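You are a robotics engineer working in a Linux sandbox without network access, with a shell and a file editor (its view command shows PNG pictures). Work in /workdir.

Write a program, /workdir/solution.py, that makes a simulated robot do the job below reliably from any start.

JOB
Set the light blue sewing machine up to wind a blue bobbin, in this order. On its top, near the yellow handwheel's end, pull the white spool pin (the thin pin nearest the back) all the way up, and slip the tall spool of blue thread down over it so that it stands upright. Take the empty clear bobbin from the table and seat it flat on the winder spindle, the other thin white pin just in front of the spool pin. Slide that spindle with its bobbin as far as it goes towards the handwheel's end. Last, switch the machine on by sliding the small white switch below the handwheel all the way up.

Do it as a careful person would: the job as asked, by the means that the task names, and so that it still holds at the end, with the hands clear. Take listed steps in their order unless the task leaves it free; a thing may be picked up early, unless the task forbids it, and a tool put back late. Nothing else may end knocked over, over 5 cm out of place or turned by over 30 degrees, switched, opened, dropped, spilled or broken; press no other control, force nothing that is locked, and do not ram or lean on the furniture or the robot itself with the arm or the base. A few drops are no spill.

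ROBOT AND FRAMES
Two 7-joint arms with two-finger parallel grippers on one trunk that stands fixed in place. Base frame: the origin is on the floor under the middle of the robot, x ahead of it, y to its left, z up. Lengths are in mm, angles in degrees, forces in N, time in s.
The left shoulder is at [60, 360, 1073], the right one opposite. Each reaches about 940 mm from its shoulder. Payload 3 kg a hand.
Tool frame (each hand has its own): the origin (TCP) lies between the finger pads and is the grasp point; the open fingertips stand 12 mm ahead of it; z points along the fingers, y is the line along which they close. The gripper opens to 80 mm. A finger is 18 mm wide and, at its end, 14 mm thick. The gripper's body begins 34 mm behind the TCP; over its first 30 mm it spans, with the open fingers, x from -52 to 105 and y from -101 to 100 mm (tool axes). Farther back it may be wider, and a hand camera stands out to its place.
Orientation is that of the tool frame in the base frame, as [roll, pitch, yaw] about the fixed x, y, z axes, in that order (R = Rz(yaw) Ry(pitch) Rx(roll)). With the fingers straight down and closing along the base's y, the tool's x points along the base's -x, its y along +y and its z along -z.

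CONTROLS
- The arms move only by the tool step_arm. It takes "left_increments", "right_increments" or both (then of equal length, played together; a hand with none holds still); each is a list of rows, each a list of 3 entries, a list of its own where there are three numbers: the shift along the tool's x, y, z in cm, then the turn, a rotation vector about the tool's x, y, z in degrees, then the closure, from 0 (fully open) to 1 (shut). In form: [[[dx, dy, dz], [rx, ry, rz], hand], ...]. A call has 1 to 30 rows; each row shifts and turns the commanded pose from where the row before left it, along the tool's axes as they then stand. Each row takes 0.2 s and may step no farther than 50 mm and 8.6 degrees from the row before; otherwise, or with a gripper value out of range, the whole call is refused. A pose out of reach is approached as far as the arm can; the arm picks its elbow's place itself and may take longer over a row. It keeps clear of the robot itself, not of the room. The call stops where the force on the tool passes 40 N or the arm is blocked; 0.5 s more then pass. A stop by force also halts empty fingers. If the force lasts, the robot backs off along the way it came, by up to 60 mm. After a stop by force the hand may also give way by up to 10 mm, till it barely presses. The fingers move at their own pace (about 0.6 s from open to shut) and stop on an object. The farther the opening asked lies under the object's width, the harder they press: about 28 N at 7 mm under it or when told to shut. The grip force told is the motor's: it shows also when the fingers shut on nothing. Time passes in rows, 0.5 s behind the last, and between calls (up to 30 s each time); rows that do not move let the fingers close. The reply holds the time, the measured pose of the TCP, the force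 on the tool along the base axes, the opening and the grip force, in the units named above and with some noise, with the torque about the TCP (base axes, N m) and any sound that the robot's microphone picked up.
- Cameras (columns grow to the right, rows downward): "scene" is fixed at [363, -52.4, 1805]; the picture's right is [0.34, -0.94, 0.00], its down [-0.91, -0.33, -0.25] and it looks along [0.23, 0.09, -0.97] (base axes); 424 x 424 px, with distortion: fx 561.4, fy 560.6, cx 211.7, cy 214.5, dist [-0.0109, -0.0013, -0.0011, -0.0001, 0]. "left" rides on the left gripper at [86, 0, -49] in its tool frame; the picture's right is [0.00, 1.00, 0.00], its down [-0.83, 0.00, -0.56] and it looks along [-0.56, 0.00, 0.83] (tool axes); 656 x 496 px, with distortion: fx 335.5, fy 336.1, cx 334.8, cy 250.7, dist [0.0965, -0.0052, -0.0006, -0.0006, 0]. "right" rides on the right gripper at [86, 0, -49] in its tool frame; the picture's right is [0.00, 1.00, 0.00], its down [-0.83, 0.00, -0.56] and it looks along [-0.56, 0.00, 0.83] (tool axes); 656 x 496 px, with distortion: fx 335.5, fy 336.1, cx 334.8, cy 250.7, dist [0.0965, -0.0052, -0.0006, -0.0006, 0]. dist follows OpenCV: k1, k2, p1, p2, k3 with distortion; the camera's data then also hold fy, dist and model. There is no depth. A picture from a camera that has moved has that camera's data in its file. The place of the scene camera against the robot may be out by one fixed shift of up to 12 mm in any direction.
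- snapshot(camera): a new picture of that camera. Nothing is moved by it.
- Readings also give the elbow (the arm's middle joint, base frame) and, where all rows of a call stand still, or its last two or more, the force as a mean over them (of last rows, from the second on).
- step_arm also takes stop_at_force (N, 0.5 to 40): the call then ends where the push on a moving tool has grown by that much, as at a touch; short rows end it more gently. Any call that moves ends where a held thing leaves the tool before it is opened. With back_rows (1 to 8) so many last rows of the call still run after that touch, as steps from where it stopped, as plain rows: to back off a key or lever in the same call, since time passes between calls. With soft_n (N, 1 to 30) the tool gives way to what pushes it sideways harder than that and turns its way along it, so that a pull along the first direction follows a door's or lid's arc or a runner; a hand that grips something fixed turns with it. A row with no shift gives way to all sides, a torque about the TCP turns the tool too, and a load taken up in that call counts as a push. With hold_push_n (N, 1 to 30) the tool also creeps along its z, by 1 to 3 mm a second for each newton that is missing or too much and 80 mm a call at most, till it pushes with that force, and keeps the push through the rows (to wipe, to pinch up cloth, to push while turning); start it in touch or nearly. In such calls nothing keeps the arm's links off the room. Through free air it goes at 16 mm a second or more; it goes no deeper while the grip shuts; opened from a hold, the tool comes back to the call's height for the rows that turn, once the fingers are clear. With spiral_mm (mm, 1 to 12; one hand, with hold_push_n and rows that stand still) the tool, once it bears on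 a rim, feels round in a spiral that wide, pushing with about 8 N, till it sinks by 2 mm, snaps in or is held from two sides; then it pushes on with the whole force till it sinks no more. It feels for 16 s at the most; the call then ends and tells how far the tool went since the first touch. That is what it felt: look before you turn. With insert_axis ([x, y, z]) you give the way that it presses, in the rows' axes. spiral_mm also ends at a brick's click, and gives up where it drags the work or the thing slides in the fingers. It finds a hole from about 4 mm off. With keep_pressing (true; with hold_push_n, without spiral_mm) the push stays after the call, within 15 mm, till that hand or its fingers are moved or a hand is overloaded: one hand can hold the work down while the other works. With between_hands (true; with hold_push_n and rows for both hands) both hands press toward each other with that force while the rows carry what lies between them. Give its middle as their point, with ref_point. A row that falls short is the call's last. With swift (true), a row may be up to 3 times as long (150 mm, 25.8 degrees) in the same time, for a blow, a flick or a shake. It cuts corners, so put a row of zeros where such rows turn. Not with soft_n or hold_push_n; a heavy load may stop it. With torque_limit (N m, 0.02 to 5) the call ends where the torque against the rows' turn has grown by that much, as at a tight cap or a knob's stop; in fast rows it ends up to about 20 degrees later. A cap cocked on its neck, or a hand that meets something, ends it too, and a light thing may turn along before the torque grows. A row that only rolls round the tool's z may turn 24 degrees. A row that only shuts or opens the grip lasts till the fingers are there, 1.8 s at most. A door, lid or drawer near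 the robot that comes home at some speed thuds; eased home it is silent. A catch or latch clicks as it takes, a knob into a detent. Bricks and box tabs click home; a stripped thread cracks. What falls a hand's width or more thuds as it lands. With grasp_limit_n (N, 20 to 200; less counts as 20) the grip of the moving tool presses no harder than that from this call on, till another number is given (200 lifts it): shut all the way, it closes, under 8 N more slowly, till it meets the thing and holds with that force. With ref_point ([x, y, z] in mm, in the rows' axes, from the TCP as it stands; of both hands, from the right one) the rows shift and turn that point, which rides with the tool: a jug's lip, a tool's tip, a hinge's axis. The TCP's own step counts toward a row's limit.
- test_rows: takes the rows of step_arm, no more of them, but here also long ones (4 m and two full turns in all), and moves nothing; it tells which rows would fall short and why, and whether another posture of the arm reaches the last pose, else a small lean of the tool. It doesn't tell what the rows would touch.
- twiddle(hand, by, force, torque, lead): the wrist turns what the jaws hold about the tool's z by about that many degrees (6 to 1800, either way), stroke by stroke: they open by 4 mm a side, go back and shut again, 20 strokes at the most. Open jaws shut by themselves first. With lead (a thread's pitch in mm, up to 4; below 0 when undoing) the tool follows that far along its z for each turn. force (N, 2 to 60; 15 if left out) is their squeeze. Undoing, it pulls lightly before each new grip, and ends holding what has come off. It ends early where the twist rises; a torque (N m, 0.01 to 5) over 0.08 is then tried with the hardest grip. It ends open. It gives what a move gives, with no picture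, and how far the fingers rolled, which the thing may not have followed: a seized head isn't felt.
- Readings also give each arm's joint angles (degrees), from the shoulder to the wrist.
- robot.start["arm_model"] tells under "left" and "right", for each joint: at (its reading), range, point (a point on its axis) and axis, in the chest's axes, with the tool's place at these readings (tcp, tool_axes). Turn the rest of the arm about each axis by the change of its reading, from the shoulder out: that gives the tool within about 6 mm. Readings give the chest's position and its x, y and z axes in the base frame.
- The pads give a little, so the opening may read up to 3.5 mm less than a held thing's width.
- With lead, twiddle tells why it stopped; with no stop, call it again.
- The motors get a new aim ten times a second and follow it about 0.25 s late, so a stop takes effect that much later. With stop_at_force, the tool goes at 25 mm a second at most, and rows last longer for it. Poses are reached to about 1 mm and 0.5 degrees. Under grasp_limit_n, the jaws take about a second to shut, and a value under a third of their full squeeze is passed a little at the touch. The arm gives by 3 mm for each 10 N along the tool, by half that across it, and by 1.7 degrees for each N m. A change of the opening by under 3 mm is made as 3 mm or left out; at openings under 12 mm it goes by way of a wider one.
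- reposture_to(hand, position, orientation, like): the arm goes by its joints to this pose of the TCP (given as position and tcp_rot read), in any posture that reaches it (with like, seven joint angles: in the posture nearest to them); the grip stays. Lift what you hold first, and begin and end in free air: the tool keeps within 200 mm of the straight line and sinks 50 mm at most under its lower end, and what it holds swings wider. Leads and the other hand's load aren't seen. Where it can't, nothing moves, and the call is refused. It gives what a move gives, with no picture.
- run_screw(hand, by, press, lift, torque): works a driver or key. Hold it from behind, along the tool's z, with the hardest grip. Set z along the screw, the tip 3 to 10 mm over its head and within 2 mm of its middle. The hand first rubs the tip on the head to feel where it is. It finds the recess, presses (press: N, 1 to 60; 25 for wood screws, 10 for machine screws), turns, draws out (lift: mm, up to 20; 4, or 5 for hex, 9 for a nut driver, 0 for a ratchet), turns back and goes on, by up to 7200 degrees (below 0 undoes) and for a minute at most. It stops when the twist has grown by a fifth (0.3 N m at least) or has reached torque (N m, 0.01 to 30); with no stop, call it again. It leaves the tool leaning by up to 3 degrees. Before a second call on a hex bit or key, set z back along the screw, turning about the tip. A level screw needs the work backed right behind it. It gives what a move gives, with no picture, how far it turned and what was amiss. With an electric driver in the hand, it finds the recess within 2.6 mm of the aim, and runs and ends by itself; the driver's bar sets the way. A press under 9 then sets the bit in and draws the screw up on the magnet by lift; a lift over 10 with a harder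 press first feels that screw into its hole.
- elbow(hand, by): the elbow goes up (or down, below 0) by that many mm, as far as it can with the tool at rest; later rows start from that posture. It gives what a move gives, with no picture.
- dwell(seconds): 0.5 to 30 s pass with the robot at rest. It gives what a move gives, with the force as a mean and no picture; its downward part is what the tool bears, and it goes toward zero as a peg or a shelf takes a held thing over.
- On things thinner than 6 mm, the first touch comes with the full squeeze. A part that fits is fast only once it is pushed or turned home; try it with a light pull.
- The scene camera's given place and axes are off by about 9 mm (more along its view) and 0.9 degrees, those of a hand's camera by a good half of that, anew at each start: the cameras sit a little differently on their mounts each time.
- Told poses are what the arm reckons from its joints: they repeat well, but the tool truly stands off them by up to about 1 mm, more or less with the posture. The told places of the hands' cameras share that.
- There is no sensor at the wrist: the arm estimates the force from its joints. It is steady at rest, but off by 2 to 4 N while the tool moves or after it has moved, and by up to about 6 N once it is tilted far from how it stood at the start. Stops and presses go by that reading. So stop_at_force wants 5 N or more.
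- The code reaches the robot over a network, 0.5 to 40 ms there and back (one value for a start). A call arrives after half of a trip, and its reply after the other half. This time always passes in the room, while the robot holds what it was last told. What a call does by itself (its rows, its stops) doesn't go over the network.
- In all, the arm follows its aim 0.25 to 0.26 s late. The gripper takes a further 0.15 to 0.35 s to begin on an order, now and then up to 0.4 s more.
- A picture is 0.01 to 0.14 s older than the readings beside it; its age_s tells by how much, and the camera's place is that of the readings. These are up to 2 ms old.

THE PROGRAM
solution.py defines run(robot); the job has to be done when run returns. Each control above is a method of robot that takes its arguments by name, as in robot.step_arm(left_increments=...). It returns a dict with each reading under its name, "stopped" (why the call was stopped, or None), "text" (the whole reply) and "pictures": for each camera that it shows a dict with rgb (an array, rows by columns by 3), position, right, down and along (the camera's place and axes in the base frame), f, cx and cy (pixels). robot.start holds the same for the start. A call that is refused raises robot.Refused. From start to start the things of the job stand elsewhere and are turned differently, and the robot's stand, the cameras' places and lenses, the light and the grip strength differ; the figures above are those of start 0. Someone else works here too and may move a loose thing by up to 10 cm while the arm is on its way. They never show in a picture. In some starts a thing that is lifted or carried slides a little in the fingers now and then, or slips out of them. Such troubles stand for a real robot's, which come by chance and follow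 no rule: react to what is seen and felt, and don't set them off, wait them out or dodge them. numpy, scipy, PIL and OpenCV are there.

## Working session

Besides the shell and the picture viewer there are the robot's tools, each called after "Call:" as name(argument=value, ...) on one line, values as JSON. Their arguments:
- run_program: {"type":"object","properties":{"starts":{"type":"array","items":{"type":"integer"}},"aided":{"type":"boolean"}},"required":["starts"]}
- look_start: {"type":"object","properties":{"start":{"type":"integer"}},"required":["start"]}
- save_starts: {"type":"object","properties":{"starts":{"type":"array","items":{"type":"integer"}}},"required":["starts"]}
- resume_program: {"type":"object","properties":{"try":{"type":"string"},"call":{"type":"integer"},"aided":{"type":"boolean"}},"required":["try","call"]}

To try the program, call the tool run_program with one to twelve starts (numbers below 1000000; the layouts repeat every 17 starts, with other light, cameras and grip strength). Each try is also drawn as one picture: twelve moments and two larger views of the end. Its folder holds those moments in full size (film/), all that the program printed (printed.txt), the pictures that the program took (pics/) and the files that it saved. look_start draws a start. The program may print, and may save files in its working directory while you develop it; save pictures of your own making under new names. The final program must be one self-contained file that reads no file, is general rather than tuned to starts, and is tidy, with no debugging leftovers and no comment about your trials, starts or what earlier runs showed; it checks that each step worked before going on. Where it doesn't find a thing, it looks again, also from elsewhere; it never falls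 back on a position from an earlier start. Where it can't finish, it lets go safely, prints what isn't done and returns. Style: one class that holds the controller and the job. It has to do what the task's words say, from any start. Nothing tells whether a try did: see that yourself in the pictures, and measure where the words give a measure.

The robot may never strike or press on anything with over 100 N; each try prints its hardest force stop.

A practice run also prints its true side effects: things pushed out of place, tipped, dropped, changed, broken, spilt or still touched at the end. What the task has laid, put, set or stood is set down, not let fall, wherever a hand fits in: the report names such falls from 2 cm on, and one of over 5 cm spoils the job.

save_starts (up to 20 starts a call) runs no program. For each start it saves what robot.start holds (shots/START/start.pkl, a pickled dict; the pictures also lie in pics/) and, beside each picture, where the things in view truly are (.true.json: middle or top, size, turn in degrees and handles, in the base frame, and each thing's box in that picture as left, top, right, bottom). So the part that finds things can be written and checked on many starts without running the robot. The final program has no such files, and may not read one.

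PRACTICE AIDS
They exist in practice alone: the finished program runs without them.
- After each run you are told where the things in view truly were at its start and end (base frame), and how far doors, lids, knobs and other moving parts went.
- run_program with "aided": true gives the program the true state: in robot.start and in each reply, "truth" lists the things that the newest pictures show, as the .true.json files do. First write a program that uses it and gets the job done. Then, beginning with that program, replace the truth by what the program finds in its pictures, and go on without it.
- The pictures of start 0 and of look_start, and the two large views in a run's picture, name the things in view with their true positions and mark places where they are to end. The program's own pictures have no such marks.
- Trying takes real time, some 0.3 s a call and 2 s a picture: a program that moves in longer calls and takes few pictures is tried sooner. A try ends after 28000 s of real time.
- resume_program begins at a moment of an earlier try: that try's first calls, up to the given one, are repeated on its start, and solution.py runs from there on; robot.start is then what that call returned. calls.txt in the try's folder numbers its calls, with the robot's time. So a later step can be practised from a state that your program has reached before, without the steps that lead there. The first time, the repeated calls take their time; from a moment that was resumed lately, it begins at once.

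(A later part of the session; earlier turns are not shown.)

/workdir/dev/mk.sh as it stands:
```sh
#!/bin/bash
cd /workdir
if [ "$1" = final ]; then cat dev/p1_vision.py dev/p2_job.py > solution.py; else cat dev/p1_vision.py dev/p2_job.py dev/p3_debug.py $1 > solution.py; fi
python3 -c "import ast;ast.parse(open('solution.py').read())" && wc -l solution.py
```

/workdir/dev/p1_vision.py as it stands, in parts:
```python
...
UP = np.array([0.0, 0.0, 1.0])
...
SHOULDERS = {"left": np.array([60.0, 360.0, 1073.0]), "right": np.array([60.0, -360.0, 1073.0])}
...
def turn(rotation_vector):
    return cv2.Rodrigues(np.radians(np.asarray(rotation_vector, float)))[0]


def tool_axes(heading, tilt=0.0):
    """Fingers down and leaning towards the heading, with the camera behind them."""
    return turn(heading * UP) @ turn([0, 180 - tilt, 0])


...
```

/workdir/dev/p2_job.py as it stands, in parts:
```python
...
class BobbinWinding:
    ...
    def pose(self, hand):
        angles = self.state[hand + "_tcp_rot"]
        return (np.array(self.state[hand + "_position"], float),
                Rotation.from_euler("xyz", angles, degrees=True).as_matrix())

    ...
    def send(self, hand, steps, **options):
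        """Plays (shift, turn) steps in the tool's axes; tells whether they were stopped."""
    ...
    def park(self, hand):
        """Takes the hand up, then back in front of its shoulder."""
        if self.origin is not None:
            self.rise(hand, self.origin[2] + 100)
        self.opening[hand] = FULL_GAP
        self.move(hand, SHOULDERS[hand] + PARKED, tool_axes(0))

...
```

```bash
cd /workdir && cat runs/008_start0/printed.txt | cut -c1-700
```

```text
  4  137.3 settle left [ 628.5   -93.07 1022.92] h-20/t0.5 0.50 -> None | at [628.4, -92.8, 1023.1] F [-0.3, 0.9, 1.1] gap 19.3 
  5 step_arm EVENT None stopped in row 2 (left hand): it sank and bears again, or is held from two sides; the commanded pose is now the measured one
{'stopped': 'stopped in row 2 (left hand): it sank and bears again, or is held from two sides; the commanded pose is now the measured one', 'clock': 141.9, 'left_position': [629.9, -93.0, 1003.4], 'left_tcp_rot': [-179.5, 0.6, 160.5], 'left_contact_force': [0.2, 1.0, 1.9], 'left_mean force': [-1.44, 0.58, 6.88], 'left_wrist_torque': [0.1, -0.07, -0.01], 'left_finger_gap': 19.3, 'left_grasp_force': 28.3, 'left_elbow': [272.1, 222.1, 1279.9], 'the left tool went since the first touch': [1.7, 0.0, -17.1], 'stopped in row 2 (left hand)': 'it sank and bears again, or is held from two sides; the commanded pose is now the measured one'}
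      fit measure_load pic 8 [-0.9  -0.04  8.25 -0.05  0.06  0.2 ] 0.74
      fit measure_machine pic 8 [ 649.98 -116.72  986.12   -0.05    0.08    0.19   31.8     0.01] 0.69
 13  149.4 settle left [ 629.34  -92.47 1023.06] h-20/t0.6 0.50 -> None | at [628.9, -91.8, 1023.2] F [-1.5, 1.7, 1.3] gap 19.3 
 14 step_arm EVENT click, click, click, click None
{'stopped': None, 'clock': 166.5, 'left_position': [631.7, -89.4, 1020.1], 'left_tcp_rot': [-179.9, 0.6, 161.0], 'left_contact_force': [-1.4, 3.4, 8.8], 'left_mean force': [-0.76, 0.83, 8.54], 'left_wrist_torque': [0.17, -0.22, -0.01], 'left_finger_gap': 19.3, 'left_grasp_force': 27.9, 'left_elbow': [269.1, 223.1, 1283.1], 'the left tool went since the first touch': [3.1, 2.5, 0.0], 'heard': 'click, click, click, click'}
      fit measure_load pic 17 [-1.43  0.01  8.6   0.19  0.27  0.45] 0.77
      fit measure_machine pic 17 [ 650.25 -116.75  985.95   -0.13    0.12    0.35   31.8     0.01] 0.68
 20  170.9 settle left [ 630.52  -94.06 1023.23] h-20/t0.8 0.50 -> None | at [630.5, -93.8, 1023.1] F [-1.3, 0.9, 0.1] gap 19.3 
 21 step_arm EVENT click, click, click, click None
{'stopped': None, 'clock': 189.2, 'left_position': [629.8, -92.8, 1003.2], 'left_tcp_rot': [-180.0, 1.2, 158.8], 'left_contact_force': [-1.9, -1.9, 9.9], 'left_mean force': [-1.22, -1.38, 8.51], 'left_wrist_torque': [-0.18, 0.13, 0.13], 'left_finger_gap': 19.3, 'left_grasp_force': 28.1, 'left_elbow': [270.0, 222.0, 1281.0], 'the left tool went since the first touch': [-0.4, 1.1, 0.0], 'heard': 'click, click, click, click'}
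      fit measure_load pic 24 [-1.27 -0.11  8.16  0.08  0.2   0.34] 0.78
      fit measure_machine pic 24 [ 650.17 -115.81  986.18   -0.11    0.17    0.12   31.8     0.01] 0.67
 27  195.5 settle left [ 627.54  -92.89 1023.02] h-20/t1.0 0.50 -> None | at [627.6, -93.0, 1022.6] F [0.4, 2.3, 0.9] gap 19.3 
 28 step_arm EVENT None stopped in row 2 (left hand): it sank and bears again, or is held from two sides; the commanded pose is now the measured one
{'stopped': 'stopped in row 2 (left hand): it sank and bears again, or is held from two sides; the commanded pose is now the measured one', 'clock': 200.2, 'left_position': [629.5, -93.6, 1003.2], 'left_tcp_rot': [-179.8, 1.0, 160.2], 'left_contact_force': [-0.5, 1.4, 3.1], 'left_mean force': [-1.52, 1.51, 7.39], 'left_wrist_torque': [-0.23, -0.01, 0.16], 'left_finger_gap': 19.3, 'left_grasp_force': 27.8, 'left_elbow': [270.0, 221.0, 1280.9], 'the left tool went since the first touch': [2.0, -0.9, -17.2], 'stopped in row 2 (left hand)': 'it sank and bears again, or is held from two sides; the commanded pose is now the measured one'}
      fit measure_load pic 31 [-0.94 -0.45  8.26 -0.08  0.02  0.22] 0.73
      fit measure_machine pic 31 [ 649.9  -116.71  985.99   -0.08    0.13    0.25   31.8     0.01] 0.69
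 32  204.8 settle left [ 629.38  -93.19 1022.93] h-20/t1.1 0.50 -> None | at [629.2, -93.6, 1022.9] F [-1.6, 0.8, 1.3] gap 19.3 
 33 step_arm EVENT click, click, click, click None
{'stopped': None, 'clock': 223.1, 'left_position': [629.7, -89.8, 1003.6], 'left_tcp_rot': [-179.7, 1.5, 158.8], 'left_contact_force': [-0.9, -7.2, 9.1], 'left_mean force': [-1.86, -2.27, 8.11], 'left_wrist_torque': [0.27, -0.16, 0.13], 'left_finger_gap': 19.3, 'left_grasp_force': 28.1, 'left_elbow': [267.9, 223.8, 1285.0], 'the left tool went since the first touch': [0.5, 3.1, 0.6], 'heard': 'click, click, click, click'}
      fit measure_load pic 36 [-0.95 -0.11  8.14  0.02  0.43 -0.17] 0.79
      fit measure_machine pic 36 [ 649.89 -112.44  987.07   -0.13    0.11   -0.04   31.8     0.01] 0.67
(-0.5, 0, array([  0.82,   0.43, -17.52]), 4.599999999999994)
(0, 1, array([ 1.18,  4.69, -0.96]), 17.099999999999994)
(2, 0, array([  0.99,   0.87, -18.02]), 18.299999999999983)
(-1, -1, array([  1.08,  -1.09, -17.82]), 4.699999999999989)
(0.5, 0, array([ -0.27,   3.16, -17.32]), 18.299999999999983)
camera errors {'left': (array([-2.11, -0.06, -1.06,  0.03, -0.15,  0.13]), array([0., 0., 0., 0., 0., 0.]))}
```

```bash
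cd /workdir && cat > dev/x1.py <<'EOF'
def _main(j):
    cmd={h:list(j.pose(h)) for h in SHOULDERS}
    def go(h,p,R,stride=35,**k):
        p0,R0=cmd[h]; p=np.array(p,float); shift=p-p0; twist=Rotation.from_matrix(R0.T@R).as_rotvec(degrees=True)
        n=int(np.ceil(max(np.linalg.norm(shift)/stride,np.linalg.norm(twist)/6,1)))
        j.send(h,[(shift@R0@turn(twist*i/n)/n,twist/n) for i in range(n)],**k); cmd[h]=[p,R]
    def err(h):
        p,R=j.pose(h); return np.r_[p-cmd[h][0],Rotation.from_matrix(R@cmd[h][1].T).as_rotvec(degrees=True)]
    def watch(h,tag):
        e=[err(h)]
        for s in(.5,2): j.state=j.robot.dwell(seconds=s); e.append(err(h))
        print(tag,e[0],e[1][:3],e[2])
    j.park('right'); h='left'; R=tool_axes(-20,5); P=np.array([630,-94,1150.])
    go(h,P,R); watch(h,'far')
    for d in (15,10,6,4,4,4): P=P-d*UP; go(h,P,R,2); watch(h,f'down {d}')
    for d in (4,-4,4,-4,4,-4): P=P+d*UP; go(h,P,R,1); watch(h,f'updown {d}')
    for d in ([.5,0,0],[.5,0,0],[-.5,0,0],[-.5,0,0],[0,.5,0],[0,.5,0],[0,-.5,0],[0,-.5,0]): P=P+d; go(h,P,R); watch(h,f'{d}')
    for d in (4,4,4): P=P-d*UP; go(h,P,R,1,stop_at_force=8); watch(h,f'guard down {d}')
    P=P+40*UP; go(h,P,R); watch(h,'up40')
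    for i in range(3):
        j.send(h,[(np.zeros(3),np.zeros(3))]*3); print('still rows',err(h))
EOF
dev/mk.sh dev/x1.py
```

```text
898 solution.py
```

Call:
resume_program(try="006_start0", call=0)

```text
refused: call: 1 to 186 in that try
```

```bash
cd /workdir && cat runs/009_start0/printed.txt | cut -c1-300
```

```text
cat: runs/009_start0/printed.txt: No such file or directory
```

Call:
resume_program(try="006_start0", call=2)

```text
start 0: the program ran to its end; ended at 126 s after 79 calls; force stops 0; side effects: spool pin was not taken as far as it goes; power switch was not taken as far as it goes; picture: runs/009_start0/film.png
truly, at the start (base frame, mm): spool pin middle [650.0, -117.0, 978.0], slid to -0.0 (shut 0.0, open 32.0); thread spool middle [645.0, 151.0, 772.0], turned 108.0 degrees; spool pin seat top [650.0, -117.0, 986.0], turned -180.0 degrees; empty bobbin middle [745.0, 207.0, 756.0], turned 53.0 degrees; winder spindle seat top [630.0, -94.0, 990.0], turned -180.0 degrees; power switch middle [587.0, -59.0, 853.0], slid to -0.0 (shut 0.0, open 10.0); winder spindle middle [630.0, -94.0, 995.0], turned to -0.0 degrees (shut 0.0, open 360.0); handwheel middle [580.0, -87.0, 940.0], turned to -0.0 degrees (shut 0.0, open 360.0); stitch dial middle [726.0, -30.0, 947.0], turned to 40.0 degrees (shut 0.0, open 280.0); sewing machine middle [727.0, -87.0, 875.0], turned -180.0 degrees; power plug middle [580.0, -107.0, 802.0], turned -90.0 degrees; pedal plug middle [582.0, -65.0, 809.0], turned -90.0 degrees; reverse lever middle [645.0, -37.0, 851.0], slid to -0.0 (shut 0.0, open 12.0); tension dial middle [783.0, -46.0, 954.0], turned to 80.0 degrees (shut 0.0, open 160.0); presser foot lever middle [799.0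, -159.0, 885.0], turned to -0.0 degrees (shut 0.0, open 55.0); thread spool middle [575.0, 190.0, 772.0], turned 180.0 degrees
truly, at the end (base frame, mm): spool pin middle [650.0, -117.0, 978.0], slid to -0.0 (shut 0.0, open 32.0); thread spool middle [645.0, 151.0, 772.0], turned 108.0 degrees; spool pin seat top [650.0, -117.0, 986.0], turned -180.0 degrees; empty bobbin middle [745.0, 207.0, 756.0], turned 53.0 degrees; winder spindle seat top [630.0, -94.0, 990.0], turned -180.0 degrees; power switch middle [587.0, -59.0, 853.0], slid to -0.0 (shut 0.0, open 10.0); winder spindle middle [630.0, -94.0, 995.0], turned to -0.0 degrees (shut 0.0, open 360.0); handwheel middle [580.0, -87.0, 940.0], turned to -0.0 degrees (shut 0.0, open 360.0); stitch dial middle [726.0, -30.0, 947.0], turned to 40.0 degrees (shut 0.0, open 280.0); tension dial middle [783.0, -46.0, 954.0], turned to 80.0 degrees (shut 0.0, open 160.0); sewing machine middle [727.0, -87.0, 875.0], turned -180.0 degrees; reverse lever middle [645.0, -37.0, 851.0], slid to -0.0 (shut 0.0, open 12.0); presser foot lever middle [799.0, -159.0, 885.0], turned to -0.0 degrees (shut 0.0, open 55.0); pedal plug middle [582.0, -65.0, 809.0], turned -90.0 degrees; power plug middle [580.0, -107.0, 802.0], turned -90.0 degrees; presser foot middle [800.0, -112.0, 843.0], slid to -0.0 (shut 0.0, open 8.0)
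truly, parts that move: spool pin slides from 0 (shut) to 32 (open) mm: -0 at the start, -0 to -0 on the way, -0 at the end; power switch slides from 0 (shut) to 10 (open) mm: -0 at the start, -0 to -0 on the way, -0 at the end; winder spindle turns from 0 (shut) to 360 (open) degrees: -0 at the start, -0 to -0 on the way, -0 at the end; handwheel turns from 0 (shut) to 360 (open) degrees: -0 at the start, -0 to -0 on the way, -0 at the end; stitch dial turns from 0 (shut) to 280 (open) degrees: 40 at the start, 40 to 40 on the way, 40 at the end; reverse lever slides from 0 (shut) to 12 (open) mm: -0 at the start, -0 to -0 on the way, -0 at the end; tension dial turns from 0 (shut) to 160 (open) degrees: 80 at the start, 80 to 80 on the way, 80 at the end; presser foot lever turns from 0 (shut) to 55 (open) degrees: -0 at the start, -0 to -0 on the way, -0 at the end
0.13] [-0.4  0.2 -1.2] [-0.4   0.2  -1.1   0.38  0.18  0.13]
down 6 [-0.5   0.1  -0.9   0.38  0.18  0.13] [-0.6  0.  -0.8] [-0.6   0.   -0.8   0.38  0.18  0.13]
down 4 [-0.5   0.   -0.9   0.38  0.18  0.13] [-0.5 -0.1 -0.8] [-0.5  -0.1  -0.8   0.38  0.18  0.13]
down 4 [-0.9   0.9  -0.2   0.35  0.09  0.13] [-0.9  0.4 -0.6] [-0.9   0.4  -0.5   0.38  0.18  0.13]
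down 4 [ 0.    0.5  -0.6   0.38  0.18  0.13] [-0.1  0.4 -0.5] [-0.1   0.4  -0.5   0.38  0.18  0.13]
updown 4 [-0.6   0.3  -1.5   0.35  0.09  0.13] [-0.6  0.4 -1.6] [-0.5   0.4  -1.6   0.38  0.18  0.13]
updown -4 [-0.5   0.3  -1.1   0.38  0.18  0.13] [-0.5  0.3 -0.9] [-0.5   0.3  -1.    0.38  0.18  0.13]
updown 4 [-0.7   0.   -1.5   0.35  0.09  0.03] [-0.6  0.1 -1.6] [-0.6   0.1  -1.5   0.38  0.18  0.13]
updown -4 [-0.4   0.2  -0.7   0.38  0.18  0.13] [-0.5  0.1 -0.6] [-0.5   0.1  -0.6   0.38  0.18  0.13]
updown 4 [-0.4   0.1  -1.1   0.35  0.09  0.03] [-0.3  0.2 -1.2] [-0.3   0.2  -1.1   0.38  0.18  0.13]
updown -4 [-0.4   0.4  -0.9   0.38  0.18  0.13] [-0.5  0.3 -0.8] [-0.5   0.3  -0.8   0.38  0.18  0.13]
[0.5, 0, 0] [ 0.    0.6  -0.8   0.38  0.18  0.13] [-0.1  0.5 -0.8] [-0.1   0.5  -0.8   0.38  0.18  0.13]
[0.5, 0, 0] [-0.6   0.6  -0.8   0.38  0.18  0.13] [-0.6  0.5 -0.8] [-0.5   0.6  -0.8   0.38  0.18  0.13]
[-0.5, 0, 0] [ 0.    0.6  -0.8   0.38  0.18  0.13] [-0.1  0.5 -0.8] [-0.1   0.5  -0.8   0.38  0.18  0.13]
[-0.5, 0, 0] [-0.6   0.1  -0.8   0.35  0.09  0.13] [-0.6  0.2 -0.9] [-0.6   0.2  -0.9   0.38  0.18  0.13]
[0, 0.5, 0] [-1.1   0.3  -1.1   0.48  0.15  0.13] [-1.1  0.4 -0.8] [-1.1   0.4  -0.8   0.38  0.18  0.13]
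[0, 0.5, 0] [-1.1  -0.1  -0.8   0.38  0.18  0.13] [-1.  -0.1 -0.8] [-1.    0.   -0.8   0.38  0.18  0.13]
[0, -0.5, 0] [-1.1   0.4  -0.8   0.38  0.18  0.13] [-1.1  0.4 -0.8] [-1.1   0.4  -0.8   0.38  0.18  0.13]
[0, -0.5, 0] [-0.7   0.   -0.8   0.38  0.18  0.13] [-0.7  0.1 -0.7] [-0.7   0.1  -0.8   0.38  0.18  0.13]
guard down 4 [-0.5   0.1  -1.1   0.38  0.18  0.13] [-0.6  0.1 -0.9] [-0.6   0.1  -0.9   0.38  0.18  0.13]
guard down 4 [-0.2   0.   -0.7   0.35  0.09  0.13] [-0.4  0.  -0.7] [-0.4   0.   -0.7   0.38  0.18  0.13]
guard down 4 [-0.6   0.3  -0.9   0.38  0.18  0.13] [-0.6  0.3 -0.8] [-0.6   0.3  -0.8   0.38  0.18  0.13]
up40 [-0.8   0.2  -1.5   0.32 -0.01  0.03] [-0.8  0.2 -1.3] [-0.8   0.2  -1.3   0.32 -0.01  0.03]
still rows [-0.8   0.2  -1.3   0.32 -0.01  0.03]
still rows [-0.8   0.2  -1.3   0.32 -0.01  0.03]
still rows [-0.8   0.2  -1.3   0.32 -0.01  0.03]
camera errors {}
```

```bash
cd /workdir && cat $(ls -d runs/* | tail -1)/printed.txt | cut -c1-300
```

```text
far [ 0.2  -0.8  -0.6   0.48  0.15  0.03] [ 0.5 -0.1 -0.6] [ 0.5  -0.1  -0.6   0.38  0.18  0.03]
down 15 [ 0.3  -0.2  -1.5   0.38  0.18  0.13] [ 0.3 -0.1 -1.3] [ 0.3  -0.1  -1.4   0.38  0.18  0.13]
down 10 [-0.3   0.2  -1.    0.35  0.09  0.13] [-0.4  0.2 -1.2] [-0.4   0.2  -1.1   0.38  0.18  0.13]
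down 6 [-0.5   0.1  -0.9   0.38  0.18  0.13] [-0.6  0.  -0.8] [-0.6   0.   -0.8   0.38  0.18  0.13]
down 4 [-0.5   0.   -0.9   0.38  0.18  0.13] [-0.5 -0.1 -0.8] [-0.5  -0.1  -0.8   0.38  0.18  0.13]
down 4 [-0.9   0.9  -0.2   0.35  0.09  0.13] [-0.9  0.4 -0.6] [-0.9   0.4  -0.5   0.38  0.18  0.13]
down 4 [ 0.    0.5  -0.6   0.38  0.18  0.13] [-0.1  0.4 -0.5] [-0.1   0.4  -0.5   0.38  0.18  0.13]
updown 4 [-0.6   0.3  -1.5   0.35  0.09  0.13] [-0.6  0.4 -1.6] [-0.5   0.4  -1.6   0.38  0.18  0.13]
updown -4 [-0.5   0.3  -1.1   0.38  0.18  0.13] [-0.5  0.3 -0.9] [-0.5   0.3  -1.    0.38  0.18  0.13]
updown 4 [-0.7   0.   -1.5   0.35  0.09  0.03] [-0.6  0.1 -1.6] [-0.6   0.1  -1.5   0.38  0.18  0.13]
updown -4 [-0.4   0.2  -0.7   0.38  0.18  0.13] [-0.5  0.1 -0.6] [-0.5   0.1  -0.6   0.38  0.18  0.13]
updown 4 [-0.4   0.1  -1.1   0.35  0.09  0.03] [-0.3  0.2 -1.2] [-0.3   0.2  -1.1   0.38  0.18  0.13]
updown -4 [-0.4   0.4  -0.9   0.38  0.18  0.13] [-0.5  0.3 -0.8] [-0.5   0.3  -0.8   0.38  0.18  0.13]
[0.5, 0, 0] [ 0.    0.6  -0.8   0.38  0.18  0.13] [-0.1  0.5 -0.8] [-0.1   0.5  -0.8   0.38  0.18  0.13]
[0.5, 0, 0] [-0.6   0.6  -0.8   0.38  0.18  0.13] [-0.6  0.5 -0.8] [-0.5   0.6  -0.8   0.38  0.18  0.13]
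[-0.5, 0, 0] [ 0.    0.6  -0.8   0.38  0.18  0.13] [-0.1  0.5 -0.8] [-0.1   0.5  -0.8   0.38  0.18  0.13]
[-0.5, 0, 0] [-0.6   0.1  -0.8   0.35  0.09  0.13] [-0.6  0.2 -0.9] [-0.6   0.2  -0.9   0.38  0.18  0.13]
[0, 0.5, 0] [-1.1   0.3  -1.1   0.48  0.15  0.13] [-1.1  0.4 -0.8] [-1.1   0.4  -0.8   0.38  0.18  0.13]
[0, 0.5, 0] [-1.1  -0.1  -0.8   0.38  0.18  0.13] [-1.  -0.1 -0.8] [-1.    0.   -0.8   0.38  0.18  0.13]
[0, -0.5, 0] [-1.1   0.4  -0.8   0.38  0.18  0.13] [-1.1  0.4 -0.8] [-1.1   0.4  -0.8   0.38  0.18  0.13]
[0, -0.5, 0] [-0.7   0.   -0.8   0.38  0.18  0.13] [-0.7  0.1 -0.7] [-0.7   0.1  -0.8   0.38  0.18  0.13]
guard down 4 [-0.5   0.1  -1.1   0.38  0.18  0.13] [-0.6  0.1 -0.9] [-0.6   0.1  -0.9   0.38  0.18  0.13]
guard down 4 [-0.2   0.   -0.7   0.35  0.09  0.13] [-0.4  0.  -0.7] [-0.4   0.   -0.7   0.38  0.18  0.13]
guard down 4 [-0.6   0.3  -0.9   0.38  0.18  0.13] [-0.6  0.3 -0.8] [-0.6   0.3  -0.8   0.38  0.18  0.13]
up40 [-0.8   0.2  -1.5   0.32 -0.01  0.03] [-0.8  0.2 -1.3] [-0.8   0.2  -1.3   0.32 -0.01  0.03]
still rows [-0.8   0.2  -1.3   0.32 -0.01  0.03]
still rows [-0.8   0.2  -1.3   0.32 -0.01  0.03]
still rows [-0.8   0.2  -1.3   0.32 -0.01  0.03]
camera errors {}
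```

```bash
cd /workdir && python3 dev/show.py runs/006_start0 4 440 2.2 r72,290,330 r125,260,380 r130,240,340 r159,200,380
```

```text
(no output)
```

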